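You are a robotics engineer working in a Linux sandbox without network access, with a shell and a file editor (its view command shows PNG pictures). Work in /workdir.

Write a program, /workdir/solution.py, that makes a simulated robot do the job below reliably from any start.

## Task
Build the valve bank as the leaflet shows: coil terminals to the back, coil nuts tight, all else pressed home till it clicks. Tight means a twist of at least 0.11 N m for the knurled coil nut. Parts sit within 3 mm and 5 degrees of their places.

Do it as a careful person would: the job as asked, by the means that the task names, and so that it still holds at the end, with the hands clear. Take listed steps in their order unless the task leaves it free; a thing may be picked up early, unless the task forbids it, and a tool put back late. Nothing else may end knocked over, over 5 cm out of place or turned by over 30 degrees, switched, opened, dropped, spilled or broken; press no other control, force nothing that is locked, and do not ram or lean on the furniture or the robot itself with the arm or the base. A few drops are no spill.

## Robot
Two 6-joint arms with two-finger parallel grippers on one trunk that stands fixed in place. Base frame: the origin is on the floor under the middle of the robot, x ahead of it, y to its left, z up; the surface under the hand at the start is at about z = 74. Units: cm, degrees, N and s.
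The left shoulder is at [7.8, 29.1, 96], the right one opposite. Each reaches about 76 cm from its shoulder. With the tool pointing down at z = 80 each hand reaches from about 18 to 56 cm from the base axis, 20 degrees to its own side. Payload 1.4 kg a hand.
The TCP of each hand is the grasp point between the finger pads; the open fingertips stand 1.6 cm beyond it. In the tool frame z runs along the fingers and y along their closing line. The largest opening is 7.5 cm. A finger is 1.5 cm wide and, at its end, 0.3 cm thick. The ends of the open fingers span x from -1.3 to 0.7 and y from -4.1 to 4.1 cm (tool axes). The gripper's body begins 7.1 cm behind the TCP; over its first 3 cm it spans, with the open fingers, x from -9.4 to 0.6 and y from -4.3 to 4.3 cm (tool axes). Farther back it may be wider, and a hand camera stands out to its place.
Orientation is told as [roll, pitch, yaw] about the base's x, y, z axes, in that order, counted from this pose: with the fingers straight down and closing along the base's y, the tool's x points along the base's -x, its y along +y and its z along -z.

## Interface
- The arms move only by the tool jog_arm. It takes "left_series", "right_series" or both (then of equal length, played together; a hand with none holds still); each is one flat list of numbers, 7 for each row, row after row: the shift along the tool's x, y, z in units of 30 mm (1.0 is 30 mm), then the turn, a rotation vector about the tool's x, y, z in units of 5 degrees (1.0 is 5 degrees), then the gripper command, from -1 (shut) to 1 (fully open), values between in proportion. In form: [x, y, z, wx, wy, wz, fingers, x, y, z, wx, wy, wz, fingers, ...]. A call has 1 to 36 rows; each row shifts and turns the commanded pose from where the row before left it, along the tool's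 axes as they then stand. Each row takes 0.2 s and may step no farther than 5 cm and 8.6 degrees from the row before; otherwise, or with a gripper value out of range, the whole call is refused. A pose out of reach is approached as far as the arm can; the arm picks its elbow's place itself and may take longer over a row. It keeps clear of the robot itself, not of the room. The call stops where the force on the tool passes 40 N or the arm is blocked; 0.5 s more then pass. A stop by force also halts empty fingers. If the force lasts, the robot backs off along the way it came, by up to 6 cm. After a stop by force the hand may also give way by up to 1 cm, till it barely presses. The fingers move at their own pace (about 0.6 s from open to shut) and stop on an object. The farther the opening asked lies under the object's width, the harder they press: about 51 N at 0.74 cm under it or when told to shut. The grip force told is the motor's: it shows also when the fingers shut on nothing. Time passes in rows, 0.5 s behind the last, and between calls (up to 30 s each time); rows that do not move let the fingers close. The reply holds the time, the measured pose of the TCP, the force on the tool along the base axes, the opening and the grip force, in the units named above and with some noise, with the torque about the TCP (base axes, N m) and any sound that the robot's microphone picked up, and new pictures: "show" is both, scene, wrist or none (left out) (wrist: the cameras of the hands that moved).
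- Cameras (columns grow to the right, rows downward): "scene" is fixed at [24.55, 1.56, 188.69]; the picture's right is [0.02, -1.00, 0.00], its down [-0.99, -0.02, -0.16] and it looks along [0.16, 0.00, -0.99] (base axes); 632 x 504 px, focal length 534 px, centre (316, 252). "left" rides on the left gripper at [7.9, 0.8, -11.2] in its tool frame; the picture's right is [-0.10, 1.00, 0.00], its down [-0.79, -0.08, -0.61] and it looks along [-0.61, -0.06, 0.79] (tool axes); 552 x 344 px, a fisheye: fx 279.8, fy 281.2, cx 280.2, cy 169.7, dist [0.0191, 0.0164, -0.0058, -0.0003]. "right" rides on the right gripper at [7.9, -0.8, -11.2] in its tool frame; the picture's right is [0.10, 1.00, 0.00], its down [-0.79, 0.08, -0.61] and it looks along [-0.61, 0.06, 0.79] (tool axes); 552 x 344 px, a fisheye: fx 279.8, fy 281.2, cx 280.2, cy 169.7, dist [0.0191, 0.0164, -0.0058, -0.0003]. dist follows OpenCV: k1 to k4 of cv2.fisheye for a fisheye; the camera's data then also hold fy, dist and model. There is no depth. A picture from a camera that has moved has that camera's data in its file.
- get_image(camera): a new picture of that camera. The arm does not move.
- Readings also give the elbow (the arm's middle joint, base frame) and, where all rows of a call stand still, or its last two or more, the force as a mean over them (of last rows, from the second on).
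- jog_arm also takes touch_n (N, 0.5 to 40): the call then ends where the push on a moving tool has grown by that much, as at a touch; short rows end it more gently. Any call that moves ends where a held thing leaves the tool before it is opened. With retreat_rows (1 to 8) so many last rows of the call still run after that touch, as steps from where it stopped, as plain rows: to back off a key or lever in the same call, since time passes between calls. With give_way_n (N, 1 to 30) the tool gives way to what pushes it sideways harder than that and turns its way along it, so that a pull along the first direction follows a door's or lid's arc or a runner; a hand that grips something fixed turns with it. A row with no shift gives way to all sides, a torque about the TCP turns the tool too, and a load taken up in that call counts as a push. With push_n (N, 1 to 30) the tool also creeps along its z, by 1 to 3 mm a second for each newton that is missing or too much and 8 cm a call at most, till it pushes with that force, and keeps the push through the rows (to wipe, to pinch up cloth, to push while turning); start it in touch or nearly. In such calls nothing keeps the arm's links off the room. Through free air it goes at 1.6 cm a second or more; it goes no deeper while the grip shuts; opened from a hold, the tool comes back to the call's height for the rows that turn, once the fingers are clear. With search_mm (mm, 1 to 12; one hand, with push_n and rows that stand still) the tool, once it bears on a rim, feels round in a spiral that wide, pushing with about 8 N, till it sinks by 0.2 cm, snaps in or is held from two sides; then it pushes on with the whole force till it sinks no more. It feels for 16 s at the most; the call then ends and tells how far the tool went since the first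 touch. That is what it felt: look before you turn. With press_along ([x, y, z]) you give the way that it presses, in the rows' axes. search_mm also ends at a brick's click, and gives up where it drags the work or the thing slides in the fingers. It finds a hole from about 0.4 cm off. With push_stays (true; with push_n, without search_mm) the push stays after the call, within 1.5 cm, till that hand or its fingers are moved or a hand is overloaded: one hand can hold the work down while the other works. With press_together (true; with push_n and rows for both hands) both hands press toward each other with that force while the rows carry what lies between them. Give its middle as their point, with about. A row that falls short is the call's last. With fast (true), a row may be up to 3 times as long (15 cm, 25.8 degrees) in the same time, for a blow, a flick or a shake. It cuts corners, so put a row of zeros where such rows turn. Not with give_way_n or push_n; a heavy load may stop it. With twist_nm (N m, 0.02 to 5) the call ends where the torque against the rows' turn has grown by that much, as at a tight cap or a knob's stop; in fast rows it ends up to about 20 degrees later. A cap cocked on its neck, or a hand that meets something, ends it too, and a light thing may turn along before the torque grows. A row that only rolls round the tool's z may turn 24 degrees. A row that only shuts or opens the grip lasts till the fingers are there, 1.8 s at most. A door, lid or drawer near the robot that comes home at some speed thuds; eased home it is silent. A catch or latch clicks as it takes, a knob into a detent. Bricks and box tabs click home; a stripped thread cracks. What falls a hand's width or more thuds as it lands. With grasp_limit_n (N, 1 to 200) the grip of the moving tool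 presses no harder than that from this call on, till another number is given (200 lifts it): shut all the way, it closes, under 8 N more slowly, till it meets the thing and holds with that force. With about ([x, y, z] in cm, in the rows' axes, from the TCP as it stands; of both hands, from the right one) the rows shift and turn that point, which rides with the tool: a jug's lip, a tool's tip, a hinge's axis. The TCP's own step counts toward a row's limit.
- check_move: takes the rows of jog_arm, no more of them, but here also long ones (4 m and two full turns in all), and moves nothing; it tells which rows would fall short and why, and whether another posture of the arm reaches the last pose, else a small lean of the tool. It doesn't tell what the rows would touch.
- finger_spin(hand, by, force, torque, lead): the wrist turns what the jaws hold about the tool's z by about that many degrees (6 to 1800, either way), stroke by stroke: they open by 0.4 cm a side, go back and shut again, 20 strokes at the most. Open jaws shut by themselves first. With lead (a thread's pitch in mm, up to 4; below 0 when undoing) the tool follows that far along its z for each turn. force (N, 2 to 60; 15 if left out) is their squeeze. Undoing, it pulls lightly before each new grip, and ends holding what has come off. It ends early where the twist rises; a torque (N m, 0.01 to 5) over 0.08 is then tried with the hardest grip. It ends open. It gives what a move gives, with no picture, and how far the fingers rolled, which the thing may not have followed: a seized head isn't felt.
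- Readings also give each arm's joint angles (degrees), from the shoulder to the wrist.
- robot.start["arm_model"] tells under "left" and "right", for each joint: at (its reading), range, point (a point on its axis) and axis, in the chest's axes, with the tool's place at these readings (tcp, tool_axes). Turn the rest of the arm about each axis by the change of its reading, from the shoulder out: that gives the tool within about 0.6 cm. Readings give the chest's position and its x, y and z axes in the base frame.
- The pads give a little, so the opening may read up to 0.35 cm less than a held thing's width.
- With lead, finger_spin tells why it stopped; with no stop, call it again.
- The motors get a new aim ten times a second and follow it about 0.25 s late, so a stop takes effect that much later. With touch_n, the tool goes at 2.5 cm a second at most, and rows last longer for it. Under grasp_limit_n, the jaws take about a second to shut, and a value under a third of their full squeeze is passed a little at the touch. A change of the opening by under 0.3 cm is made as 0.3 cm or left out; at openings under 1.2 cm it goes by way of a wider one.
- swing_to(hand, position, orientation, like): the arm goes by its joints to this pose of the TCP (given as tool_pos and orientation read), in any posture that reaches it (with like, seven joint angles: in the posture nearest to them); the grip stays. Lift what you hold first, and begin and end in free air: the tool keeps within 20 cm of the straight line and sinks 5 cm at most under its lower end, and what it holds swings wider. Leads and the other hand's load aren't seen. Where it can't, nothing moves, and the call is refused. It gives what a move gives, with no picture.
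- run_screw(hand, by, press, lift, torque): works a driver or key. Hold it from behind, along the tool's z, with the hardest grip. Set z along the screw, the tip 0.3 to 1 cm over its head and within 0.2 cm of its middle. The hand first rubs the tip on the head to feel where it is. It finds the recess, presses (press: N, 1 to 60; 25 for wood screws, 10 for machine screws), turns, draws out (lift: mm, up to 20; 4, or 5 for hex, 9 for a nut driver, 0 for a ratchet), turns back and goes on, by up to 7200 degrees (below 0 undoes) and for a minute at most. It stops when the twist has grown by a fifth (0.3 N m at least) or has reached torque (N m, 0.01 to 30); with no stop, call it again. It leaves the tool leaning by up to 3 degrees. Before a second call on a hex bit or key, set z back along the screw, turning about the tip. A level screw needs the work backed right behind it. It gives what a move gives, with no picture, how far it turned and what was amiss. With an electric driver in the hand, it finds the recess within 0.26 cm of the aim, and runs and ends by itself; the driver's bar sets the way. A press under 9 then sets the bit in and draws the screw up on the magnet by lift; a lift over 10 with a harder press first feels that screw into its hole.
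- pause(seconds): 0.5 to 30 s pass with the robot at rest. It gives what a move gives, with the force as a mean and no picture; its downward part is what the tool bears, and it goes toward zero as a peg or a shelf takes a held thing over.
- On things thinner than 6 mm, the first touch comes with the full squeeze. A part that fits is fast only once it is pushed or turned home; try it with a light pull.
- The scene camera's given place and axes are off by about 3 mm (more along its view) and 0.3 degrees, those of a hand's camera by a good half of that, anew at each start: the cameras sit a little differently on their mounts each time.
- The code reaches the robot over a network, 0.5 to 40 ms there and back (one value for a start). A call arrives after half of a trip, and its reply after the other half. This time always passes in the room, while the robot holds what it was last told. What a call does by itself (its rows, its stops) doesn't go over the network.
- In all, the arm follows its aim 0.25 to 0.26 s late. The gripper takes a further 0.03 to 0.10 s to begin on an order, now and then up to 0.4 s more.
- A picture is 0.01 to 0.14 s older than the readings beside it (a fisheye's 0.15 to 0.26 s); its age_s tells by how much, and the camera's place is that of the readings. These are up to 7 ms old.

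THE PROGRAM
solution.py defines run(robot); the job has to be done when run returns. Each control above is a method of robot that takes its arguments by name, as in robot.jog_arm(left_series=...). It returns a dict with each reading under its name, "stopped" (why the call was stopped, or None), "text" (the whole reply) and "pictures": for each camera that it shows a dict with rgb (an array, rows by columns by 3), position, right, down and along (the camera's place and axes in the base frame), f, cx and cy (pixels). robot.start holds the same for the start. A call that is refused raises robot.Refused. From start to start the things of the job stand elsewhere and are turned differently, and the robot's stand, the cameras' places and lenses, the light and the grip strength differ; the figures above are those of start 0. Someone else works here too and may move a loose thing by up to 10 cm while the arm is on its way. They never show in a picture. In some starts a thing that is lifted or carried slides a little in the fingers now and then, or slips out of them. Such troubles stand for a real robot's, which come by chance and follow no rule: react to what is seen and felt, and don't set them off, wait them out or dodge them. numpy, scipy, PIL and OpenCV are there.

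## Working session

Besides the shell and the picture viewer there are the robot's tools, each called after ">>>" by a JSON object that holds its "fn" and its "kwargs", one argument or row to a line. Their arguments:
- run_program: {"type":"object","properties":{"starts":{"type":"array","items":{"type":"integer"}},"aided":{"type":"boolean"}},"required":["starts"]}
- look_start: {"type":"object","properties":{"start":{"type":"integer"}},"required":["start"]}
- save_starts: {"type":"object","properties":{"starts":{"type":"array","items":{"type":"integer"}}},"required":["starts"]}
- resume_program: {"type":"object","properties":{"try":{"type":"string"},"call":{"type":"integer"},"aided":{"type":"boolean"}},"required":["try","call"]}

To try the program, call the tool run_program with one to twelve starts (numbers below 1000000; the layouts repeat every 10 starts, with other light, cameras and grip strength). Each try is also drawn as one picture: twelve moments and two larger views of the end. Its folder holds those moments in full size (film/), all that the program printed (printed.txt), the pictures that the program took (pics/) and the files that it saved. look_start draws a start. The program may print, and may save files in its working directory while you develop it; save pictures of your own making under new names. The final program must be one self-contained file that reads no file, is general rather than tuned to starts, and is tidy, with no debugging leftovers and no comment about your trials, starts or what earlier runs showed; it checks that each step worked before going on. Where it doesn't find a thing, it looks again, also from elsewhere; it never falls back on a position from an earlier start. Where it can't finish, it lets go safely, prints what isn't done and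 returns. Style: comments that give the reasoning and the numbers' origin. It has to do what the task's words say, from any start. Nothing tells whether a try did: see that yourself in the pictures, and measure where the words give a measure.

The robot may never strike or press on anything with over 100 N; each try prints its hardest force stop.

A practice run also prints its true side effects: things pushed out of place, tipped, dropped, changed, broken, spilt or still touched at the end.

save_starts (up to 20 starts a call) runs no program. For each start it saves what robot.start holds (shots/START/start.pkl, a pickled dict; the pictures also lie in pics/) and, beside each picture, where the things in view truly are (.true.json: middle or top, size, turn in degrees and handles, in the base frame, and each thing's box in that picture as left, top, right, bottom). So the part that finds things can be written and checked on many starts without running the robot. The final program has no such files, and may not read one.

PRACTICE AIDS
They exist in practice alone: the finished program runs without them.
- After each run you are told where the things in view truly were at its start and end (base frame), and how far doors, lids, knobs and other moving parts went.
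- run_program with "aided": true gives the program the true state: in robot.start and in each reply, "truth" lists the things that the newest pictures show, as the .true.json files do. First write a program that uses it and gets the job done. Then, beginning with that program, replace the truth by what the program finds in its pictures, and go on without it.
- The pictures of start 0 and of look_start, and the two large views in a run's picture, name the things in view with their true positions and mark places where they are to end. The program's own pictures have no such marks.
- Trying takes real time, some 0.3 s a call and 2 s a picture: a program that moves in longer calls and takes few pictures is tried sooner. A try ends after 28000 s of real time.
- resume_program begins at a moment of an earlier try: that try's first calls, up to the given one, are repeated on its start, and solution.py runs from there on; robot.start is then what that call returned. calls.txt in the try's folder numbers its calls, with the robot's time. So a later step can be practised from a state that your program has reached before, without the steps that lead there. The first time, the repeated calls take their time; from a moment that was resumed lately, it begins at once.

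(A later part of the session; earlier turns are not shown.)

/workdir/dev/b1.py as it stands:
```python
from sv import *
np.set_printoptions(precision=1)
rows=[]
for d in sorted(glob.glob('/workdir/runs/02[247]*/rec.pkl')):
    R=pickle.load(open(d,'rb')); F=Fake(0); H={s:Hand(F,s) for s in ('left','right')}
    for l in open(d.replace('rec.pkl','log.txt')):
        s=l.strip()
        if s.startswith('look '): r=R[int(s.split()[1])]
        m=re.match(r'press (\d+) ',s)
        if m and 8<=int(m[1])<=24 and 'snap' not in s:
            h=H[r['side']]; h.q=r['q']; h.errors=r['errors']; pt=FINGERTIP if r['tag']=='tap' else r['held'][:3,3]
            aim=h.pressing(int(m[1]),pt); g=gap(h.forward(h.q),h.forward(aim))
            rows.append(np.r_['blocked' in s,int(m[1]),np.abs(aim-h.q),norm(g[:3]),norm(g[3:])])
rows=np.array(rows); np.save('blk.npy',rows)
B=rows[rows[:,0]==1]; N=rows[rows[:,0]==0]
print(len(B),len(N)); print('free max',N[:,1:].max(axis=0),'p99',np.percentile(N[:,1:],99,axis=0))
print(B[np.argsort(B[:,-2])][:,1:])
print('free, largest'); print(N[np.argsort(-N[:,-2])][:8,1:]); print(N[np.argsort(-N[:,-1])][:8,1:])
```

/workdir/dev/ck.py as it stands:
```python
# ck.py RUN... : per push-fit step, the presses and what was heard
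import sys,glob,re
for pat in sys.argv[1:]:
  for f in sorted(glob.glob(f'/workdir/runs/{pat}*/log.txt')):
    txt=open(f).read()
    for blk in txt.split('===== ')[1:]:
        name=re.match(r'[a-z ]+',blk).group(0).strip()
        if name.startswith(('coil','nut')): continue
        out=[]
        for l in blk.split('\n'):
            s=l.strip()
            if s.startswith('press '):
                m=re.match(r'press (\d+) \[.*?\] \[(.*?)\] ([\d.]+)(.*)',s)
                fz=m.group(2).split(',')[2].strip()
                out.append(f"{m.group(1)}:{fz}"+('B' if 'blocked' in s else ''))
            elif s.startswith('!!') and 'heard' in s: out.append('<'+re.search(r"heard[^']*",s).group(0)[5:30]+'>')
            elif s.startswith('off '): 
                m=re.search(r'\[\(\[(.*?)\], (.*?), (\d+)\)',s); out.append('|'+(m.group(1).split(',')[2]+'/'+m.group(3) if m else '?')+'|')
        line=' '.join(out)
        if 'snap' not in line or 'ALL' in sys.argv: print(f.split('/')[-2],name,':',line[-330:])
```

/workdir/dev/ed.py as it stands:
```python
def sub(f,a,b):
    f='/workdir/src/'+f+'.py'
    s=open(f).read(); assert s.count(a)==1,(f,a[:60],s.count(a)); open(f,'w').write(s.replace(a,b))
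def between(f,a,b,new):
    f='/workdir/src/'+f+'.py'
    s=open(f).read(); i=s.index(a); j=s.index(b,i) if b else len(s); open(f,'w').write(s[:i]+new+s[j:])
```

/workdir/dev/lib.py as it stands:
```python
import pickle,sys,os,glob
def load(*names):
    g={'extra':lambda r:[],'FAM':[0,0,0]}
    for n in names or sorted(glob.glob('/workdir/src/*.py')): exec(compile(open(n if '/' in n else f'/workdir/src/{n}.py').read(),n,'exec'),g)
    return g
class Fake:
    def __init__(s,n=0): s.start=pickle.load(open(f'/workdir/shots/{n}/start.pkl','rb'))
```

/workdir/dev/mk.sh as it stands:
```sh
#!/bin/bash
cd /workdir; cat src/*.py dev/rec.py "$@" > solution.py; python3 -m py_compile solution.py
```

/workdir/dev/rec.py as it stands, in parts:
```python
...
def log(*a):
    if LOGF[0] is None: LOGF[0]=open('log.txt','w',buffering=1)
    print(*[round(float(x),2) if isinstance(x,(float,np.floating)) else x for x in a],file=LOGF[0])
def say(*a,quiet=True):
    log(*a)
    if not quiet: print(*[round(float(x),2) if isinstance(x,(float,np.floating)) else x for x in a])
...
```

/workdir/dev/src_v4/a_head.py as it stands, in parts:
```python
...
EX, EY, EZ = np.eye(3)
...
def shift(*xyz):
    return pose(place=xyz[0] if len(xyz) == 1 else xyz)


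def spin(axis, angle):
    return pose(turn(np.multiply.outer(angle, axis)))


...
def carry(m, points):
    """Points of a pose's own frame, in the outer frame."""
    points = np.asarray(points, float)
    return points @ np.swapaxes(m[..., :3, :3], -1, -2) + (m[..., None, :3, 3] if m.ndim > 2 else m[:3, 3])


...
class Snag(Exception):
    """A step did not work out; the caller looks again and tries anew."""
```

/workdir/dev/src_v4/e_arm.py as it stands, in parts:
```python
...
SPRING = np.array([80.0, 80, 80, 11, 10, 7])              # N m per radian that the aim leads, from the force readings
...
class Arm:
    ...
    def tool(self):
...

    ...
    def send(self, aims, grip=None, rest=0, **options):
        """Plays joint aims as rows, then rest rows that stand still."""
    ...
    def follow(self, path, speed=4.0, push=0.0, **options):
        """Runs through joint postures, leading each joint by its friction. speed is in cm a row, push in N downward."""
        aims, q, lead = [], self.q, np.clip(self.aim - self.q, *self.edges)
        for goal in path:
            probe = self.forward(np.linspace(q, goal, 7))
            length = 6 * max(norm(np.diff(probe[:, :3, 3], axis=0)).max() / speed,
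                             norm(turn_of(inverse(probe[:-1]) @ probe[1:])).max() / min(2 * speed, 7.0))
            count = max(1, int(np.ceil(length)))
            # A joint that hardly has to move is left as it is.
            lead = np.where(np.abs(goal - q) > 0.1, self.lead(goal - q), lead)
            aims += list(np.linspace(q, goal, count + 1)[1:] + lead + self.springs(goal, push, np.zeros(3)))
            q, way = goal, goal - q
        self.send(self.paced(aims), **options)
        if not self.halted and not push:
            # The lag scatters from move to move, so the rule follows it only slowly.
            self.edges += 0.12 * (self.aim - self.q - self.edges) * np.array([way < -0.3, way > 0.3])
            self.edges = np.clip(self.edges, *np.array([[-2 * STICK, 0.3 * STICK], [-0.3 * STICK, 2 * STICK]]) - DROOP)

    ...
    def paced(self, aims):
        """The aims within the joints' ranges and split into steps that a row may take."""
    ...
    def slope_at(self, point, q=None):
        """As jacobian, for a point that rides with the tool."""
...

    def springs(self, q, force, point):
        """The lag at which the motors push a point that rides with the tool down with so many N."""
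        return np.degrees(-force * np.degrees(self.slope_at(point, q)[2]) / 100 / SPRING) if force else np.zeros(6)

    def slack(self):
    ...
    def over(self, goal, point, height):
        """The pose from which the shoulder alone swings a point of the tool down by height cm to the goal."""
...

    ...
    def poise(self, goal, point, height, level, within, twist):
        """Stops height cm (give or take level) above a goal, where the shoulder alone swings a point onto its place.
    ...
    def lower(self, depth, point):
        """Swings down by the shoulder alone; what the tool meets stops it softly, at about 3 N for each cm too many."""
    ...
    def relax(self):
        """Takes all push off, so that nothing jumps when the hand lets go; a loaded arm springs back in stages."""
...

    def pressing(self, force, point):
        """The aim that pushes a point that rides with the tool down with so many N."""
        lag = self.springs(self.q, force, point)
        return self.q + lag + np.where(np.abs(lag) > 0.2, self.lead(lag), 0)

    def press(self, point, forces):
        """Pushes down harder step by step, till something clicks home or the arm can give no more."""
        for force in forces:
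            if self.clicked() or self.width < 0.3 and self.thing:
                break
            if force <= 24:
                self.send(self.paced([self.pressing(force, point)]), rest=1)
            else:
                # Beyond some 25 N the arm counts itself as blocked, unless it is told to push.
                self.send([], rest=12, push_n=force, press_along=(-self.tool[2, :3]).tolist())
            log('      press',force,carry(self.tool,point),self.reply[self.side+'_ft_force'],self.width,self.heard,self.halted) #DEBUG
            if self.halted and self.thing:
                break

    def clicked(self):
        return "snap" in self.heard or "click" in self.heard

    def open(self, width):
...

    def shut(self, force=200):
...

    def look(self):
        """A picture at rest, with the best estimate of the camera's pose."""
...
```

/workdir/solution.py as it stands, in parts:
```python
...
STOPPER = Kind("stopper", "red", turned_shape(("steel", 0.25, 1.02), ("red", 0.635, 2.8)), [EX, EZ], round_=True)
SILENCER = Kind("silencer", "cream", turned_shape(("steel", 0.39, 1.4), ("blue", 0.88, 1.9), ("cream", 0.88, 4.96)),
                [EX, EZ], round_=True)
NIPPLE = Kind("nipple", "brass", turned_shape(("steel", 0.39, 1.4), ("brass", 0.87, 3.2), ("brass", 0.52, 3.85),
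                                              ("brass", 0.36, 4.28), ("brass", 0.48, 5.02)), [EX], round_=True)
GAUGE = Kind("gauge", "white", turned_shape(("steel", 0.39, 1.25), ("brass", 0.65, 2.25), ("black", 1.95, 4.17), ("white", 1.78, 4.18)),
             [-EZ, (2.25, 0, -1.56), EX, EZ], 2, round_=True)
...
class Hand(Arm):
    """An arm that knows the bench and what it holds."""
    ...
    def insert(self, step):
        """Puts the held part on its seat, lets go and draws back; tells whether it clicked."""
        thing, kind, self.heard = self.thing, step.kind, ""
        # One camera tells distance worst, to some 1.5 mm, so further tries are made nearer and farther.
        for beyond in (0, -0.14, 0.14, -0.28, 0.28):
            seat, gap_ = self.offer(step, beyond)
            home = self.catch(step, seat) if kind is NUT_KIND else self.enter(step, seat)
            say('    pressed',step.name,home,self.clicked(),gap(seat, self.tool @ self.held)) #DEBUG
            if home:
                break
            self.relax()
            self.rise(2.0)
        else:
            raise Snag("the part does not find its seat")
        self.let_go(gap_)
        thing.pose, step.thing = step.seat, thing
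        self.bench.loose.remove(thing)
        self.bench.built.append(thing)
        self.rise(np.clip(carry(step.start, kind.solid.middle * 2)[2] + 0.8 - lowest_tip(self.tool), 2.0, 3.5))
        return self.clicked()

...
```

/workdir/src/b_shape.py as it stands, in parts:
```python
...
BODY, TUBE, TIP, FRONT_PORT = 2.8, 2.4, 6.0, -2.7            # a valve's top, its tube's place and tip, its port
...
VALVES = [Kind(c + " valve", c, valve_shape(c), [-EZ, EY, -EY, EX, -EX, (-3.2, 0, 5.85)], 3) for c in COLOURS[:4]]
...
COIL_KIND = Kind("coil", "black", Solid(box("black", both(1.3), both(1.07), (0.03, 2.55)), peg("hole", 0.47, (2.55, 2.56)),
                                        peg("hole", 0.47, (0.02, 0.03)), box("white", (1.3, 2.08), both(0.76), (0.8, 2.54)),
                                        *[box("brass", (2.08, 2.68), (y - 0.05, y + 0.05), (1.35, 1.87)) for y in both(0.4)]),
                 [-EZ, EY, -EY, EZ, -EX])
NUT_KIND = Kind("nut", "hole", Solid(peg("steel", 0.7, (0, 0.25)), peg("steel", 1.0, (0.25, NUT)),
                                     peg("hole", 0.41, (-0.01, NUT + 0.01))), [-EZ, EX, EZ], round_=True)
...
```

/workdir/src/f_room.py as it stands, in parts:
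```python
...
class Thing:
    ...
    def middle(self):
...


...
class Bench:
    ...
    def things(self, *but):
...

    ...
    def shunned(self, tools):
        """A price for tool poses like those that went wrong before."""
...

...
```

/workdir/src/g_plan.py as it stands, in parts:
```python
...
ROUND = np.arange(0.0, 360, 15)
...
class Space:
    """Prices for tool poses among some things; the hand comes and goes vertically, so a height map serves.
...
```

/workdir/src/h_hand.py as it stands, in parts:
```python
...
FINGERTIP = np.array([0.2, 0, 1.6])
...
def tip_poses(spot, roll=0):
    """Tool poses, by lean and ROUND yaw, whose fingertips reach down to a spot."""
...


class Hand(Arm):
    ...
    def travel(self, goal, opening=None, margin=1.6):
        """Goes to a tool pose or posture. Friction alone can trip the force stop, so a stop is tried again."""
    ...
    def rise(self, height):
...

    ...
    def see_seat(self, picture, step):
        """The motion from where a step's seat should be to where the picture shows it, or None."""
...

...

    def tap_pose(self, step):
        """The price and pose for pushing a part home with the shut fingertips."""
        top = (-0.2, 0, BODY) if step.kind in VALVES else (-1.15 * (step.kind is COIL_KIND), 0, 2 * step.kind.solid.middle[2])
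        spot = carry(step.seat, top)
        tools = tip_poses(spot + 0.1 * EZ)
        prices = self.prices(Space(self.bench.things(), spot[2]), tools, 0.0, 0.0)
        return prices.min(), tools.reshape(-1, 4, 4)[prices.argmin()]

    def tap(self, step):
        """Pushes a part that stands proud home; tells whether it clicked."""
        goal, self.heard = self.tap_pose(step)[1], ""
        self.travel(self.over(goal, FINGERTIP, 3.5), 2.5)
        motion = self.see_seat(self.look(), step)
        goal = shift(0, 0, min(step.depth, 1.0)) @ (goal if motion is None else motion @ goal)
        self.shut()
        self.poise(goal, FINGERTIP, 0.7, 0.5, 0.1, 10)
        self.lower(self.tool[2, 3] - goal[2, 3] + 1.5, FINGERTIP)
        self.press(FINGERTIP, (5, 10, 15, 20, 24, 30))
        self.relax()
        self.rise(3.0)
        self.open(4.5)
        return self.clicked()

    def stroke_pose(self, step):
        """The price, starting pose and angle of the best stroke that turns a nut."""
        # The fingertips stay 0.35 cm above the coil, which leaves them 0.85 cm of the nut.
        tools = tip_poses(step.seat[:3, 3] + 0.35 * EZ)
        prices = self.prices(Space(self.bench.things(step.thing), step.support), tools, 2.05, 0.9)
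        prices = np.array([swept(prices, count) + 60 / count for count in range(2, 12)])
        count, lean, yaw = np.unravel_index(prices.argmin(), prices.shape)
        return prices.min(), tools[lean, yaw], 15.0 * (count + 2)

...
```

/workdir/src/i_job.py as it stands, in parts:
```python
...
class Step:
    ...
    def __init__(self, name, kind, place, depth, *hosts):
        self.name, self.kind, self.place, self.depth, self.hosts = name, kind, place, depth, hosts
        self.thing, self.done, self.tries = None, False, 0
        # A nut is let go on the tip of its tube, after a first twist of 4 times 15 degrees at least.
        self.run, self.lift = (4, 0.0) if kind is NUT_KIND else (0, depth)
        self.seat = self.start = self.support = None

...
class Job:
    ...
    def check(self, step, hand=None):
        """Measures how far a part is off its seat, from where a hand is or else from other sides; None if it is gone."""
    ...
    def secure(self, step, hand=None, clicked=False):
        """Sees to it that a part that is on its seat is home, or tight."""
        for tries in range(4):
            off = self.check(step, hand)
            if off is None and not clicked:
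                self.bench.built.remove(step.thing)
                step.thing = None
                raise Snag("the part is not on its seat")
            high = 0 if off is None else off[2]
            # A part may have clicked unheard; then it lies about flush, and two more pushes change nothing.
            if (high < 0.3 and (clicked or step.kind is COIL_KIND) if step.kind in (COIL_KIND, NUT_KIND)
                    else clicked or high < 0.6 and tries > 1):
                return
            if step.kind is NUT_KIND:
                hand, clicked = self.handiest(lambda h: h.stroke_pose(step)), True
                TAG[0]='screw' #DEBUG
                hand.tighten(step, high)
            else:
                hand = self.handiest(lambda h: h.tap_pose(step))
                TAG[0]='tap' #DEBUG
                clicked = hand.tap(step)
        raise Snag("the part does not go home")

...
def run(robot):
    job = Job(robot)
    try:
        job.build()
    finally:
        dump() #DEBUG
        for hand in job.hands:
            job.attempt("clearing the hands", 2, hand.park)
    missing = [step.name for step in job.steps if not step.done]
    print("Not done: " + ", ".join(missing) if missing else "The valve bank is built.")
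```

```bash
cd /workdir/dev && sed -i "s/if s.startswith('look '): r=R\[int(s.split()\[1\])\]/if s.startswith('look '): r=R[min(int(s.split()[1]),len(R)-1)]/; s/if m and 8<=/if m and 'q' in r and 8<=/" b1.py && python3 b1.py
```

```text
24 536
free max [24.   0.  10.4  6.7 16.2 24.1  1.7 19.7 32.5] p99 [24.   0.   9.1  5.8 12.5 19.9  1.4 15.2 28.2]
[[ 8.   0.   4.1  2.7  7.4  3.   0.1  8.8 14.6]
 [12.   0.   4.8  3.4 11.7  2.5  0.1 11.1 20. ]
 [12.   0.   4.8  3.3 12.   2.4  0.1 11.3 20.3]
 [12.   0.   4.9  3.4 12.1  2.3  0.1 11.3 20.5]
 [12.   0.   6.2  3.9  8.   5.1  0.1 11.7 18.9]
 [12.   0.   6.2  3.8  7.6  5.6  0.1 11.8 18.5]
 [12.   0.   5.6  3.7 10.7  4.1  0.1 12.2 20.5]
 [12.   0.   5.6  3.8 11.4  3.8  1.1 12.4 21.7]
 [12.   0.   6.2  4.   9.3  4.5  0.  12.5 20.1]
 [12.   0.   5.6  3.8 11.6  3.6  0.2 12.5 21.4]
 [12.   0.   5.9  3.9 10.9  4.5  0.  12.7 21.2]
 [16.   0.   7.3  4.2  5.5 13.4  1.2 13.3 21.3]
 [12.   0.   6.3  4.1 11.5  3.6  1.1 14.  22.7]
 [16.   0.   7.5  4.7 10.6  8.5  0.2 14.6 24.4]
 [20.   0.   8.5  4.8  4.7 17.1  0.2 14.9 24.7]
 [16.   0.   6.4  4.5 16.1  3.8  0.1 15.  27.2]
 [16.   0.   6.4  4.6 16.8  3.5  1.3 15.3 28.6]
 [15.   0.   7.6  5.  12.1  0.   0.1 15.4 24.7]
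 [20.   0.   7.1  5.  16.5  3.   1.1 15.7 28.6]
 [24.   0.   9.   5.3  8.6 21.6  1.2 16.8 30.9]
 [24.   0.  10.9  7.  15.   1.3  0.  19.  32.8]
 [24.   0.  11.   7.1 15.6  1.3  0.1 19.4 33.7]
 [24.   0.  11.5  7.5 18.9  0.1  0.1 22.7 38. ]
 [24.   0.  11.6  7.6 19.3  0.2  0.1 22.9 38.4]]
free, largest
[[20.   0.   9.8  6.4 16.2  0.1  0.1 19.7 32.5]
 [20.   0.   9.8  6.4 15.9  0.   0.1 19.5 32.1]
 [24.   0.  10.4  6.7 12.4  2.   0.  16.9 29.6]
 [20.   0.   9.3  6.1 13.1  1.2  0.1 16.7 28.5]
 [20.   0.   9.2  6.  12.6  1.2  0.  16.4 27.8]
 [15.   0.   7.7  5.  12.3  0.1  0.1 15.5 25. ]
 [20.   0.   8.8  5.7 10.5  1.8  0.  14.5 25.1]
 [20.   0.   7.7  4.5  7.3 18.2  1.2 14.4 26.1]]
[[20.   0.   9.8  6.4 16.2  0.1  0.1 19.7 32.5]
 [20.   0.   9.8  6.4 15.9  0.   0.1 19.5 32.1]
 [24.   0.  10.4  6.7 12.4  2.   0.  16.9 29.6]
 [20.   0.   9.3  6.1 13.1  1.2  0.1 16.7 28.5]
 [24.   0.   7.3  4.3  6.7 22.6  1.6 13.6 28.4]
 [24.   0.   7.5  4.1  2.5 24.1  1.4 13.6 28.4]
 [24.   0.   7.6  4.4  3.2 23.   1.4 13.5 28. ]
 [20.   0.   9.2  6.  12.6  1.2  0.  16.4 27.8]]
```

```bash
cd /workdir && PYTHONPATH=dev python3 - <<'E'
from ed import *
sub('e_arm','''        """The lag at which the motors push a point that rides with the tool down with so many N."""
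        return np.degrees(-force * np.degrees(self.slope_at(point, q)[2]) / 100 / SPRING) if force else np.zeros(6)
''','''        """The lag at which the motors push a point that rides with the tool with a force (N along the base's axes)."""
        return np.degrees(force @ np.degrees(self.slope_at(point, q)[:3]) / 100 / SPRING) if force.any() else np.zeros(6)
''')
sub('e_arm','self.springs(goal, push, np.zeros(3))','self.springs(goal, -push * EZ, np.zeros(3))')
sub('e_arm','lag = self.springs(self.q, force, point)','lag = self.springs(self.q, -force * EZ, point)')
between('e_arm','''        for force in forces:
            if self.clicked() or self.width''','''    def clicked(self):''','''        for force in forces:
            if self.clicked() or self.width < 0.3 and self.thing:
                break
            aim = self.pressing(force, point)
            self.send(self.paced([aim]), rest=1)
            log('      press',force,carry(self.tool,point),self.reply[self.side+'_ft_force'],self.width,self.heard,self.halted) #DEBUG
            # A stem binds if the push is a little aslant; swaying it round by 3 N finds the straight one.
            if force >= 20 and not self.clicked() and not self.halted:
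                self.send(self.paced(np.vstack([aim + self.springs(self.q, 3 * spin(EZ, ROUND[::2])[:, :3, 0], point), aim])), rest=1)
                log('      press',force+100,carry(self.tool,point),self.reply[self.side+'_ft_force'],self.width,self.heard,self.halted) #DEBUG
            if self.halted:
                break

''')
between('h_hand','''    def tap_pose(self, step):''','''    def stroke_pose(self, step):''','''    def tap_pose(self, step):
        """The price and pose for pushing a part home with the shut fingertips, and their point that bears on it."""
        top = (-0.2, 0, BODY) if step.kind in VALVES else (-1.15 * (step.kind is COIL_KIND), 0, 2 * step.kind.solid.middle[2])
        spot = carry(step.seat, top)
        tools = tip_poses(spot + 0.1 * EZ).reshape(-1, 4, 4)
        # Leaning fingers bear with their lower edge, which goes on the part's middle.
        leans = np.degrees(np.arcsin(-tools[:, 2, 0]))
        edges = FINGERTIP * EZ + np.outer(np.clip(leans / 15, -0.45, 0.45), EX)
        tools[:, :2, 3] += (spot - carry(tools, edges[:, None])[:, 0])[:, :2]
        # At a lean of 10 degrees the tips are right under the wrist, so the push is straightest and can be hardest.
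        prices = self.prices(Space(self.bench.things(), spot[2]), tools, 0.0, 0.0) + np.abs(leans - 10) / 5 + self.bench.shunned(tools)
        return prices.min(), tools[prices.argmin()], edges[prices.argmin()]

    def tap(self, step):
        """Pushes a part that stands proud home; tells whether it clicked."""
        (_, tool, edge), self.heard = self.tap_pose(step), ""
        say('    tap',self.side,_,'lean',np.degrees(np.arcsin(-tool[2,0])),'yaw',np.degrees(np.arctan2(-tool[0,1],tool[1,1]))) #DEBUG
        self.travel(self.over(tool, edge, 3.5), 2.5)
        motion = self.see_seat(self.look(), step)
        goal = shift(0, 0, min(step.depth, 1.0)) @ (tool if motion is None else motion @ tool)
        self.shut()
        self.poise(goal, edge, 0.7, 0.5, 0.1, 10)
        self.lower(self.tool[2, 3] - goal[2, 3] + 1.5, edge)
        self.press(edge, (5, 10, 15) if step.kind is COIL_KIND else (5, 10, 15, 20, 24, 28))
        self.relax()
        self.rise(3.0)
        self.open(4.5)
        self.bench.failed += [tool] * (not self.clicked())
        return self.clicked()

''')
sub('i_job','''        self.thing, self.done, self.tries = None, False, 0
''','''        self.thing, self.done, self.tries = None, False, 0
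        self.fast = kind is COIL_KIND           # whether it has clicked or come tight; a coil only slides on
''')
between('i_job','''        for tries in range(4):
            off = self.check(step, hand)''','''            if step.kind is NUT_KIND:
                hand, clicked''','''        for pushes in range(9):
            off = self.check(step, hand)
            if off is None and not clicked:
                self.bench.built.remove(step.thing)
                step.thing = None
                raise Snag("the part is not on its seat")
            high = 0 if off is None else off[2]
            step.fast |= clicked
            if step.kind in (COIL_KIND, NUT_KIND):
                if step.fast and high < 0.3:
                    return
            # A part looks flush 1 mm before its click, so it is pushed on from other sides till that is heard.
            # One that has clicked earlier may well be home still; then two pushes change nothing.
            elif clicked or high < 0.6 and pushes >= (2 if step.fast else 8):
                return
''')
sub('i_job','''    missing = [step.name for step in job.steps if not step.done]''','''    missing = [step.name + " (no click heard)" * step.done for step in job.steps if not (step.done and step.fast)]''')
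E
sed -n '/def secure/,/def recover/p' src/i_job.py; cat src/a_head.py | sed -n 1,75p
```

```text
    def secure(self, step, hand=None, clicked=False):
        """Sees to it that a part that is on its seat is home, or tight."""
        for pushes in range(9):
            off = self.check(step, hand)
            if off is None and not clicked:
                self.bench.built.remove(step.thing)
                step.thing = None
                raise Snag("the part is not on its seat")
            high = 0 if off is None else off[2]
            step.fast |= clicked
            if step.kind in (COIL_KIND, NUT_KIND):
                if step.fast and high < 0.3:
                    return
            # A part looks flush 1 mm before its click, so it is pushed on from other sides till that is heard.
            # One that has clicked earlier may well be home still; then two pushes change nothing.
            elif clicked or high < 0.6 and pushes >= (2 if step.fast else 8):
                return
            if step.kind is NUT_KIND:
                hand, clicked = self.handiest(lambda h: h.stroke_pose(step)), True
                TAG[0]='screw' #DEBUG
                hand.tighten(step, high)
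            else:
                hand = self.handiest(lambda h: h.tap_pose(step))
                TAG[0]='tap' #DEBUG
                clicked = hand.tap(step)
        raise Snag("the part does not go home")

    def recover(self):
"""Builds the valve bank of the leaflet with two soft arms and their hand cameras."""
import contextlib
import functools
import itertools

import cv2
import numpy as np
from scipy import fft, ndimage
from scipy.spatial import ConvexHull
from scipy.spatial.transform import Rotation

TABLE = 74.0                      # cm, the bench top (task sheet)
EX, EY, EZ = np.eye(3)


# ---------------------------------------------------------------- poses
# A pose is a 4 x 4 matrix in cm; angles are in degrees. Most helpers take stacks of them.

def turn(vector):
    vector = np.asarray(vector, float)
    flat = Rotation.from_rotvec(np.radians(vector.reshape(-1, 3))).as_matrix()
    return flat.reshape(vector.shape[:-1] + (3, 3))


def turn_of(matrix):
    return np.degrees(Rotation.from_matrix(matrix[..., :3, :3]).as_rotvec())


def pose(rotation=np.eye(3), place=(0, 0, 0)):
    rotation, place = np.asarray(rotation, float), np.asarray(place, float)
    out = np.zeros(np.broadcast_shapes(rotation.shape[:-2], place.shape[:-1]) + (4, 4))
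    out[..., :3, :3], out[..., :3, 3], out[..., 3, 3] = rotation, place, 1
    return out


def shift(*xyz):
    return pose(place=xyz[0] if len(xyz) == 1 else xyz)


def spin(axis, angle):
    return pose(turn(np.multiply.outer(angle, axis)))


def inverse(m):
    back = np.swapaxes(m[..., :3, :3], -1, -2)
    return pose(back, -(back @ m[..., :3, 3:])[..., 0])


def carry(m, points):
    """Points of a pose's own frame, in the outer frame."""
    points = np.asarray(points, float)
    return points @ np.swapaxes(m[..., :3, :3], -1, -2) + (m[..., None, :3, 3] if m.ndim > 2 else m[:3, 3])


def gap(a, b):
    """Shift and turn, in the outer axes, that lead from pose a to pose b."""
    return np.r_[b[:3, 3] - a[:3, 3], turn_of(b[:3, :3] @ a[:3, :3].T)]


def moved(m, step):
    """The pose after such a shift and turn."""
    return pose(turn(step[3:]) @ m[:3, :3], m[:3, 3] + step[:3])


def unit(v):
    return v / np.maximum(np.linalg.norm(v, axis=-1, keepdims=True), 1e-9)


def norm(v):
    return np.linalg.norm(v, axis=-1)


class Snag(Exception):
    """A step did not work out; the caller looks again and tries anew."""
```

```bash
cd /workdir && PYTHONPATH=dev python3 - <<'E'
from ed import *
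sub('i_job','''                step.thing = None
                raise Snag("the part is not on its seat")''','''                step.thing, step.fast = None, step.kind is COIL_KIND
                raise Snag("the part is not on its seat")''')
sub('h_hand','''2.0, 3.5))
        return self.clicked()''','''2.0, 3.5))
        return self.clicked() and kind is not NUT_KIND''')
E
cat > dev/e32.py <<'E'

_press=Hand.press
def press(self,point,forces):
    if self.thing and self.thing.kind in (STOPPER,NIPPLE,SILENCER,GAUGE): forces=[f for f in forces if f<=8]
    _press(self,point,forces)
Hand.press=press
E
dev/mk.sh dev/e32.py && python3 dev/undef.py solution.py; cd dev; V=1 timeout 500 python3 p1.py 5 2>&1 | tail -8 | cut -c1-200 
```

```text
undefined set()
unknown self attrs {'STEP'}
unused set()
Traceback (most recent call last):
  File "/workdir/dev/p1.py", line 31, in <module>
    else: s+=' tap '+' '.join(f"{p:.0f} {desc(t)}" for p,t in [h.tap_pose(st) for h in arms])
                     ~~~~~~~~^^^^^^^^^^^^^^^^^^^^^^^^^^^^^^^^^^^^^^^^^^^^^^^^^^^^^^^^^^^^^^^^
  File "/workdir/dev/p1.py", line 31, in <genexpr>
    else: s+=' tap '+' '.join(f"{p:.0f} {desc(t)}" for p,t in [h.tap_pose(st) for h in arms])
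                                                       ^^^
ValueError: too many values to unpack (expected 2)
```

```bash
cd /workdir/dev && sed -i 's/for p,t in \[h.tap_pose/for p,t,_ in [h.tap_pose/' p1.py && V=1 timeout 500 python3 p1.py 5 2>&1 | sed 's/|.*tap/ tap/' | tail -21 | cut -c1-160 
```

```text
== layout 5
blue v (37,23)  tap 6 L15y-90 7 L25y-0
green  (58,44)  tap 7 L25y-60 5 L10y135
yellow (37,-2)  tap 8 L25y-45 4 L10y120
orange (34,34)  tap 10 L45y-0 4 L10y90
plate (33,11)  tap 8 L40y-45 0 L10y-0
coil (51,21)  tap 4 L20y-75 5 L25y75
coil (61,22)  tap 5 L25y-75 3 L20y75
coil (44,27)  tap 7 L35y-60 2 L10y-75
coil (60,34)  tap 8 L40y-60 1 L10y-75
nut (57,-29) | R w2.0 L30y60 $0+1 home $2 strokes 9 L35y30 120.0 11 L40y90 105.0
nut (35,-31) | R w2.0 L20y-90 $0+1 home $2 strokes 11 L40y15 105.0 9 L45y105 135.0
nut (64,-37) | R w2.0 L30y0 $0+1 home $1 strokes 12 L50y15 105.0 8 L30y105 150.0
nut (64,-42) | R w2.0 L30y-15 $1+1 home $1 strokes 17 L45y-15 60.0 7 L15y120 165.0
stoppe (58,-18)  tap 3 L25y-45 0 L10y-0
stoppe (38,-21)  tap 5 L30y-45 0 L10y-0
silenc (28,-31)  tap inf L-20y-0 0 L10y-0
silenc (53,-54)  tap 10 L50y-45 0 L10y-0
gauge (60,-0)  tap 1 L10y75 5 L30y45
nipple (59,-12)  tap 0 L10y-0 3 L25y45
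moves 26 48
```

>>> {"fn": "run_program", "kwargs": {
  "starts": [8,0,1,7],
  "aided": true
}}

```text
start 8: the program ran to its end; ended at 7046 s after 3905 calls; force stops 0; side effects: none; picture: runs/028_start8/film.png
truly, at the start (base frame, cm): plug-on coil middle [44.2, 21.0, 75.3], turned 136.0 degrees; plug-on coil middle [49.8, 13.5, 75.3], turned 78.0 degrees; plug-on coil middle [61.6, 12.0, 75.3], turned -91.0 degrees; plug-on coil middle [57.8, 7.3, 75.3], turned -83.0 degrees; blue bank valve middle [64.1, 21.0, 75.1], turned -26.0 degrees; green bank valve middle [45.8, 34.8, 75.1], turned 166.0 degrees; yellow bank valve middle [30.7, -6.7, 75.1], turned -76.0 degrees; orange bank valve middle [29.0, 29.4, 75.1], turned -15.0 degrees; knurled coil nut middle [39.0, -17.9, 74.6], turned 80.0 degrees; knurled coil nut middle [39.6, -64.1, 74.6], turned 138.0 degrees; knurled coil nut middle [40.0, -28.2, 74.6], turned -110.0 degrees; knurled coil nut middle [70.7, -55.9, 74.6], turned -69.0 degrees; blanking plate middle [68.9, 7.2, 74.9], turned 176.0 degrees; port stopper middle [55.1, -63.4, 74.6], turned -9.0 degrees; port stopper middle [63.6, -55.7, 74.6], turned -21.0 degrees; push-in gauge middle [58.3, -33.3, 76.1], turned 57.0 degrees
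truly, at the end (base frame, cm): plug-on coil middle [51.6, -21.7, 81.7], turned -91.0 degrees; plug-on coil middle [51.6, -12.0, 81.8], turned -90.0 degrees; plug-on coil middle [51.5, -17.0, 81.7], turned -90.0 degrees; plug-on coil middle [51.6, -7.4, 81.7], turned -91.0 degrees; blue bank valve middle [48.5, -7.4, 80.6], turned -90.0 degrees; green bank valve middle [48.5, -12.0, 80.7], turned -90.0 degrees; yellow bank valve middle [48.5, -17.0, 80.6], turned -90.0 degrees; orange bank valve middle [48.5, -21.8, 80.6], turned -90.0 degrees; knurled coil nut middle [50.9, -7.4, 83.6], turned -180.0 degrees; knurled coil nut middle [50.9, -21.8, 83.6], turned -123.0 degrees; knurled coil nut middle [50.9, -11.8, 83.7], turned -10.0 degrees; knurled coil nut middle [50.9, -17.0, 83.6], turned 122.0 degrees; blanking plate middle [48.5, -26.6, 78.5], turned -90.0 degrees; port stopper middle [45.8, -21.8, 80.8], turned -137.0 degrees; port stopper middle [45.8, -17.0, 80.8], turned -170.0 degrees; push-in gauge middle [50.5, -2.0, 78.3], turned 125.0 degrees
green valve: the fingers missed the part
orange valve: the part slipped out of the fingers
stopper in the yellow valve: the part slipped out of the fingers
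stopper in the yellow valve: no grip suits the seat
stopper in the yellow valve: no grip suits the seat
stopper in the yellow valve: no grip suits the seat
stopper in the yellow valve: no grip suits the seat
stopper in the yellow valve: the part slipped out of the fingers
stopper in the yellow valve: the part is not on its seat
stopper in the yellow valve: no hand can take it
stopper in the orange valve: the part is not where it was
stopper in the orange valve: no grip suits the seat
The valve bank is built.

start 0: the program ran to its end; ended at 3788 s after 2374 calls; force stops 1, the hardest at 40 N; side effects: none; picture: runs/028_start0/film.png
truly, at the start (base frame, cm): plug-on coil middle [54.5, 43.7, 75.3], turned -101.0 degrees; plug-on coil middle [45.0, 22.2, 75.3], turned -78.0 degrees; plug-on coil middle [60.7, 27.3, 75.3], turned -62.0 degrees; plug-on coil middle [64.7, 11.2, 75.3], turned -83.0 degrees; blue bank valve middle [48.6, 28.3, 77.0], turned -121.0 degrees; green bank valve middle [33.7, 29.9, 75.1], turned -97.0 degrees; yellow bank valve middle [63.0, 2.0, 75.1], turned 174.0 degrees; orange bank valve middle [72.4, 33.0, 75.1], turned 80.0 degrees; knurled coil nut middle [37.4, -34.8, 74.6], turned -1.0 degrees; knurled coil nut middle [27.3, -31.9, 74.6], turned -37.0 degrees; knurled coil nut middle [59.4, -18.8, 74.6], turned 147.0 degrees; knurled coil nut middle [42.9, -46.8, 74.6], turned -130.0 degrees; blanking plate middle [43.7, 40.4, 74.9], turned 51.0 degrees; port stopper middle [39.0, -30.4, 74.6], turned -105.0 degrees; port stopper middle [62.7, -32.1, 74.6], turned 152.0 degrees; push-in gauge middle [33.8, -27.3, 76.1], turned 105.0 degrees
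truly, at the end (base frame, cm): plug-on coil middle [51.6, -6.9, 81.7], turned -91.0 degrees; plug-on coil middle [51.6, 7.6, 81.7], turned -90.0 degrees; plug-on coil middle [51.5, -2.1, 81.7], turned -91.0 degrees; plug-on coil middle [51.6, 2.7, 81.7], turned -90.0 degrees; blue bank valve middle [48.5, 7.6, 80.6], turned -90.0 degrees; green bank valve middle [48.5, 2.8, 80.7], turned -91.0 degrees; yellow bank valve middle [48.5, -2.0, 80.6], turned -91.0 degrees; orange bank valve middle [48.5, -6.8, 80.6], turned -90.0 degrees; knurled coil nut middle [50.9, 2.7, 83.6], turned 42.0 degrees; knurled coil nut middle [50.9, -2.0, 83.6], turned -32.0 degrees; knurled coil nut middle [50.9, 7.6, 83.6], turned -106.0 degrees; knurled coil nut middle [50.9, -6.8, 83.6], turned 53.0 degrees; blanking plate middle [48.5, -11.6, 78.5], turned -90.0 degrees; port stopper middle [45.8, -2.0, 80.8], turned 174.0 degrees; port stopper middle [45.8, -6.8, 80.8], turned -73.0 degrees; push-in gauge middle [50.5, 13.0, 78.3], turned 72.0 degrees
stopper in the yellow valve: no grip suits the seat
The valve bank is built.

start 1: the program ran to its end; ended at 6560 s after 3761 calls; force stops 1, the hardest at 47 N; side effects: none; picture: runs/028_start1/film.png
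truly, at the start (base frame, cm): plug-on coil middle [51.1, 37.2, 75.3], turned -59.0 degrees; plug-on coil middle [49.6, 23.0, 75.3], turned -101.0 degrees; plug-on coil middle [51.2, 27.8, 75.3], turned -88.0 degrees; plug-on coil middle [57.3, 27.7, 75.3], turned -87.0 degrees; blue bank valve middle [38.6, 20.8, 77.0], turned -72.0 degrees; green bank valve middle [43.5, 48.5, 75.1], turned -34.0 degrees; yellow bank valve middle [66.5, 14.7, 75.1], turned -155.0 degrees; orange bank valve middle [57.2, 50.7, 75.1], turned 97.0 degrees; knurled coil nut middle [37.1, -31.8, 74.6], turned -110.0 degrees; knurled coil nut middle [42.1, -5.5, 74.6], turned 158.0 degrees; knurled coil nut middle [29.0, -10.7, 74.6], turned 91.0 degrees; knurled coil nut middle [67.6, -9.3, 74.6], turned 73.0 degrees; blanking plate middle [67.2, -2.7, 74.9], turned -137.0 degrees; port stopper middle [37.6, -46.0, 74.6], turned -17.0 degrees; port stopper middle [50.9, -27.1, 74.6], turned 141.0 degrees; push-in gauge middle [42.8, -16.8, 76.1], turned -178.0 degrees
truly, at the end (base frame, cm): plug-on coil middle [56.5, -6.8, 81.7], turned -90.0 degrees; plug-on coil middle [56.6, 7.8, 81.7], turned -90.0 degrees; plug-on coil middle [56.6, -2.1, 81.7], turned -94.0 degrees; plug-on coil middle [56.6, 2.8, 81.7], turned -89.0 degrees; blue bank valve middle [53.5, 7.7, 80.7], turned -90.0 degrees; green bank valve middle [53.5, 2.8, 80.6], turned -90.0 degrees; yellow bank valve middle [53.5, -2.0, 80.6], turned -91.0 degrees; orange bank valve middle [53.5, -6.8, 80.6], turned -91.0 degrees; knurled coil nut middle [55.9, -6.8, 83.6], turned -74.0 degrees; knurled coil nut middle [56.0, 7.8, 83.6], turned -143.0 degrees; knurled coil nut middle [55.9, 2.9, 83.6], turned -73.0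 degrees; knurled coil nut middle [55.9, -2.0, 83.6], turned 124.0 degrees; blanking plate middle [53.5, -11.6, 78.5], turned -90.0 degrees; port stopper middle [50.8, -2.0, 80.8], turned 39.0 degrees; port stopper middle [50.8, -6.6, 81.8], turned 106.0 degrees; push-in gauge middle [55.5, 13.0, 78.3], turned -164.0 degrees
stopper in the yellow valve: a finger has landed on something
stopper in the yellow valve: the arm was stopped
stopper in the yellow valve: the looks at the part do not agree
stopper in the yellow valve: the looks at the part do not agree
stopper in the yellow valve: the looks at the part do not agree
stopper in the yellow valve: the looks at the part do not agree
stopper in the yellow valve: the looks at the part do not agree
stopper in the yellow valve: the looks at the part do not agree
stopper in the yellow valve: no grip suits the seat
stopper in the yellow valve: the part is not where it was
Not done: stopper in the orange valve (no click heard)

start 7: the program ran to its end; ended at 3770 s after 2336 calls; force stops 0; side effects: none; picture: runs/028_start7/film.png
truly, at the start (base frame, cm): plug-on coil middle [66.7, 18.8, 75.3], turned -96.0 degrees; plug-on coil middle [64.9, 12.3, 75.3], turned -94.0 degrees; plug-on coil middle [52.3, 15.1, 75.3], turned -108.0 degrees; plug-on coil middle [60.4, -5.4, 75.3], turned -53.0 degrees; blue bank valve middle [38.1, 9.2, 77.0], turned -67.0 degrees; green bank valve middle [45.8, 32.3, 75.1], turned 88.0 degrees; yellow bank valve middle [73.0, 10.4, 75.1], turned 22.0 degrees; orange bank valve middle [75.8, 24.8, 75.1], turned 165.0 degrees; knurled coil nut middle [44.9, -38.5, 74.6], turned 45.0 degrees; knurled coil nut middle [57.5, -36.1, 74.6], turned -45.0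 degrees; knurled coil nut middle [33.0, -54.9, 74.6], turned 104.0 degrees; knurled coil nut middle [38.9, -38.7, 74.6], turned -142.0 degrees; blanking plate middle [61.5, -18.4, 74.9], turned -63.0 degrees; port stopper middle [64.2, -41.4, 74.6], turned -115.0 degrees; port stopper middle [69.4, -57.6, 74.6], turned -12.0 degrees; push-in gauge middle [41.6, -31.8, 76.1], turned -174.0 degrees
truly, at the end (base frame, cm): plug-on coil middle [51.6, -21.8, 81.7], turned -89.0 degrees; plug-on coil middle [51.6, -17.0, 81.7], turned -92.0 degrees; plug-on coil middle [51.6, -12.3, 81.7], turned -92.0 degrees; plug-on coil middle [51.6, -7.5, 81.7], turned -92.0 degrees; blue bank valve middle [48.5, -7.5, 80.6], turned -90.0 degrees; green bank valve middle [48.5, -12.2, 80.6], turned -90.0 degrees; yellow bank valve middle [48.5, -17.0, 80.6], turned -90.0 degrees; orange bank valve middle [48.5, -21.8, 80.6], turned -90.0 degrees; knurled coil nut middle [50.9, -12.2, 83.6], turned -72.0 degrees; knurled coil nut middle [50.9, -7.5, 83.6], turned 109.0 degrees; knurled coil nut middle [50.9, -21.8, 83.6], turned 62.0 degrees; knurled coil nut middle [50.9, -17.0, 83.6], turned -102.0 degrees; blanking plate middle [48.5, -26.6, 78.5], turned -90.0 degrees; port stopper middle [45.8, -21.8, 80.8], turned -50.0 degrees; port stopper middle [45.8, -17.0, 80.8], turned 137.0 degrees; push-in gauge middle [50.5, -2.0, 78.3], turned -86.0 degrees
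coil on the green valve: the part does not find its seat
coil on the yellow valve: the part slipped out of the fingers
stopper in the yellow valve: the fingers missed the part
The valve bank is built.
```

```bash
cd /workdir; python3 dev/st.py 028 2>&1 | fold -w 230; python3 dev/ck.py 028 ALL | grep -E "stopper|nipple|silencer|gauge" | sed 's/: a snap//; s/in the //; s/ valve//' | cut -c1-330
```

```text
## 028_start0
pre: | blue: R43 L30 L10! | green: L-30 L20! | yellow: L-30 L20! | orange: L50 R-30 R20! | plate: L0 R10! | coil blue: L10+ | coil green: L20+ | coil yellow: L30+ | coil orange: L40+ | nut blue: R40+(12) | nut green: R30+(18) | nu
t yellow: R20+(14) | nut orange: R20+(13) | stopper yellow: R10 R40 L50 R50 L50 R50 <no grip suits > R40+t | stopper orange: R30 R40+t | back silencer: R30 R-30+t | front silencer: R0 R-30+t | gauge: L40+t | nipple: R-30+t
## 028_start1
pre: | blue: drag drag L40 R45 L20! | green: L-30 L20! | yellow: L-30 L-30 L30s! | orange: L50 R20! | plate: R20! | coil blue: L30+ | coil green: L30+ | coil yellow: L40+ | coil orange: L50+ | nut blue: L30+(14) | nut green: L30+(
16) | nut yellow: R52 R30+(16) | nut orange: R30+(16) | stopper yellow: R10 R40 L50 <a finger has l> L50 R50 <arm was stoppe> <looks at do no> <looks at do no> <looks at do no> <looks at do no> <looks at do no> <looks at do no> | 
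stopper orange: R30 R50+tttttttt | back silencer: R-30+t | front silencer: R40 L-30s+t | gauge: L30+t | nipple: R-30+t R30 L50 R50 L50 R50 L50 <no grip suits > R50 L50 R50 <is not where i> R10 R40 R-40sxsx+t
## 028_start7
pre: | blue: R20 R30 drag R10! | green: L40 R20! | yellow: L50 R20! | orange: drag L30 L40 R20! | plate: R10! | coil blue: R10+ | coil green: L50sxsxsxsxsx <does not find > L50+ | coil yellow: L30 R10 <slipped out of> R10+ | coil 
orange: L30 R10+ | nut blue: R20+(12) | nut green: R20+(12) | nut yellow: R10xx+(12) | nut orange: R10+(12) | stopper yellow: R30 <fingers missed> R40 R50+ttt | stopper orange: R30 R30 R10 R50+ttt | back silencer: R40sxsx+t | fron
t silencer: R-30+t | gauge: R20+t | nipple: R-30+t
## 028_start8
pre: | blue: blk L30 drag drag drag drag L40 R10! | green: L0 L50 <fingers missed> L-30 R20s! | yellow: L50 R20s! | orange: L20 <slipped out of> L0 L-40 R20s! | plate: L0 R10! | coil blue: L-10 R20+ | coil green: L0 R20+ | coil ye
llow: R20sxsx+ | coil orange: L0 R10+ | nut blue: R20+(14) | nut green: R20+(12) | nut yellow: R40 L50 L-30+(12) | nut orange: R10+(12) | stopper yellow: R45 R30 R10 R30 R10 R30 <slipped out of> L10 R30 R10 R30 R10 R30 <no grip su
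its > L10 R30 R10 R30 R10 R30 <no grip suits > L10 R30 R10 R30 R10 R30 <no grip suits > L10 R30 R10 R30 R10 R30 <no grip suits > L10 <slipped out of> R40s+tttttttt <is not on its > <no hand can ta> | stopper orange: drag <is not w
here i> R30 R10 R30 R10 R30 R10 <no grip suits > R50+t | back silencer: R20 R-30+t | front silencer: R10 R-30+t | gauge: R20+t | nipple: R10 R-30+t drag R10 R40 R40 R40 R40 R40+t
028_start0 stopper yellow : 4:5.0 8:9.0 | 80.9/1| 5:6.5 10:12.6 15:17.3 <: snap> 20:22.9 | 80.8/0|
028_start0 stopper orange : 4:5.7 8:7.8 | 80.9/0| 5:9.3 10:11.6 15:16.7 <: snap> 20:21.7 | 80.8/0|
028_start0 back silencer : 4:2.1 8:8.9 |?| 5:7.8 10:11.5 <: snap> 15:17.9 |?|
028_start0 front silencer : 4:2.5 8:7.1 |?| 5:7.4 10:12.1 <: snap> 15:16.8 |?|
028_start0 gauge : 4:2.8 8:9.4 | 78.5/0| 5:6.6 10:12.9 <: snap> 15:0.8 | 78.3/0|
028_start0 nipple : 4:2.5 8:8.5 |?| 5:8.2 10:12.1 15:17.2 <: snap> 20:21.9 |?|
028_start1 stopper yellow : 
028_start1 stopper orange : -0.8B | 81.8/180| 5:7.5 10:13.1 15:19.7 20:22.9 120:21.4 24:27.0 124:25.9 28:2.0B | 81.8/180| 5:6.8 10:12.7 15:16.8 20:21.3 120:22.6 24:26.7 124:26.7 28:1.9B | 81.8/180| 5:9.0 10:11.3 15:17.0 20:23.5 120:21.4 24:25.3 124:27.2 28:3.3B | 81.8/180| 5:9.1 10:13.9 15:18.7 20:23.2 120:23.3 24:26.9 124:25.9 
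028_start1 back silencer : 4:3.2 8:10.0 |?| 5:7.1 <: snap> 10:12.7 |?|
028_start1 front silencer : 4:4.8 8:-0.6B |?| 5:7.1 10:12.0 <: snap> 15:16.5 |?|
028_start1 gauge : 4:3.7 8:9.4 | 78.5/0| 5:5.2 10:10.6 <: snap> 15:15.5 | 78.3/0|
028_start1 nipple : 4:2.4 8:9.7 |?| 5:6.8 10:14.7 15:18.0 <: snap> 20:22.5 |?| 4:8.1 8:10.5 4:7.5 8:13.0 4:2.9 8:10.3 | 81.0/2| 5:7.3 10:14.7 15:17.3 20:22.1 <: snap> 120:22.7 | 80.8/0|
028_start7 stopper yellow : 4:6.5 8:10.4 | 80.9/0| 5:6.0 10:11.7 15:17.4 20:22.3 120:22.3 24:26.2 124:26.9 28:28.5 128:29.5 | 80.8/0| 5:6.6 10:10.9 15:16.5 20:22.1 120:22.7 24:25.8 124:27.9 28:29.4 128:30.9 | 80.8/0| 5:5.7 10:12.2 15:18.1 <: snap> 20:22.5 | 80.8/0|
028_start7 stopper orange : 4:3.5 8:8.2 | 80.9/0| 5:5.7 10:11.2 15:16.5 20:21.9 120:21.6 24:25.0 124:26.4 28:28.7 128:29.5 | 80.8/0| 5:9.1 10:12.1 15:16.7 20:21.9 120:22.8 24:26.7 124:26.5 28:29.8 128:29.8 | 80.8/0| 5:6.3 10:10.5 15:16.6 <: snap> 20:21.8 | 80.8/0|
028_start7 back silencer : 4:7.0 8:11.1 4:6.9 8:10.0 4:6.8 8:10.7 |?| 5:5.2 10:10.0 15:16.1 20:22.1 <: snap> 120:22.3 |?|
028_start7 front silencer : 4:2.6 8:8.7 |?| 5:6.3 10:11.0 <: snap> 15:16.4 |?|
028_start7 gauge : 4:3.6 8:8.1 | 78.5/0| 5:8.4 10:13.0 <: snap> 15:15.4 | 78.3/0|
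028_start7 nipple : 4:3.2 8:4.8 |?| 5:8.7 10:13.8 15:20.4 <: snap> 20:21.6 |?|
028_start8 stopper yellow : 1 28:31.8 128:32.7 |?| 5:5.1 10:13.7 15:20.1 20:24.6 120:25.4 24:27.2 124:28.9 28:32.3 128:32.7 |?| 5:3.9 10:14.2 15:21.3 20:25.1 120:25.2 24:27.6 124:29.9 28:30.3 128:33.6 |?| 5:3.9 10:15.4 15:18.3 20:25.1 120:24.3 24:28.6 124:28.5 28:32.2 128:32.1 |?| 5:5.6 10:14.3 15:19.1 20:25.4 120:26.3 24:28.7 1
028_start8 stopper orange : 4:5.2 8:10.6 | 80.9/0| 5:6.5 10:12.2 15:17.8 <: snap> 20:22.9 | 80.8/0|
028_start8 back silencer : 4:2.9 8:5.4 |?| 5:6.7 10:13.0 <: snap> 15:17.3 |?|
028_start8 front silencer : 4:4.7 8:10.4 |?| 5:7.0 10:13.5 <: snap> 15:18.3 |?|
028_start8 gauge : 4:5.3 8:8.8 | 78.5/0| 5:6.6 10:11.1 <: snap> 15:17.5 | 78.3/0|
028_start8 nipple : 4:3.0 8:9.1 |?| 5:6.3 10:12.3 15:16.6 <: snap> 20:24.5 |?| 4:5.9 8:11.2 | 80.9/0| 5:6.2 10:12.1 15:19.0 <: snap> 20:23.1 | 80.8/0|
```

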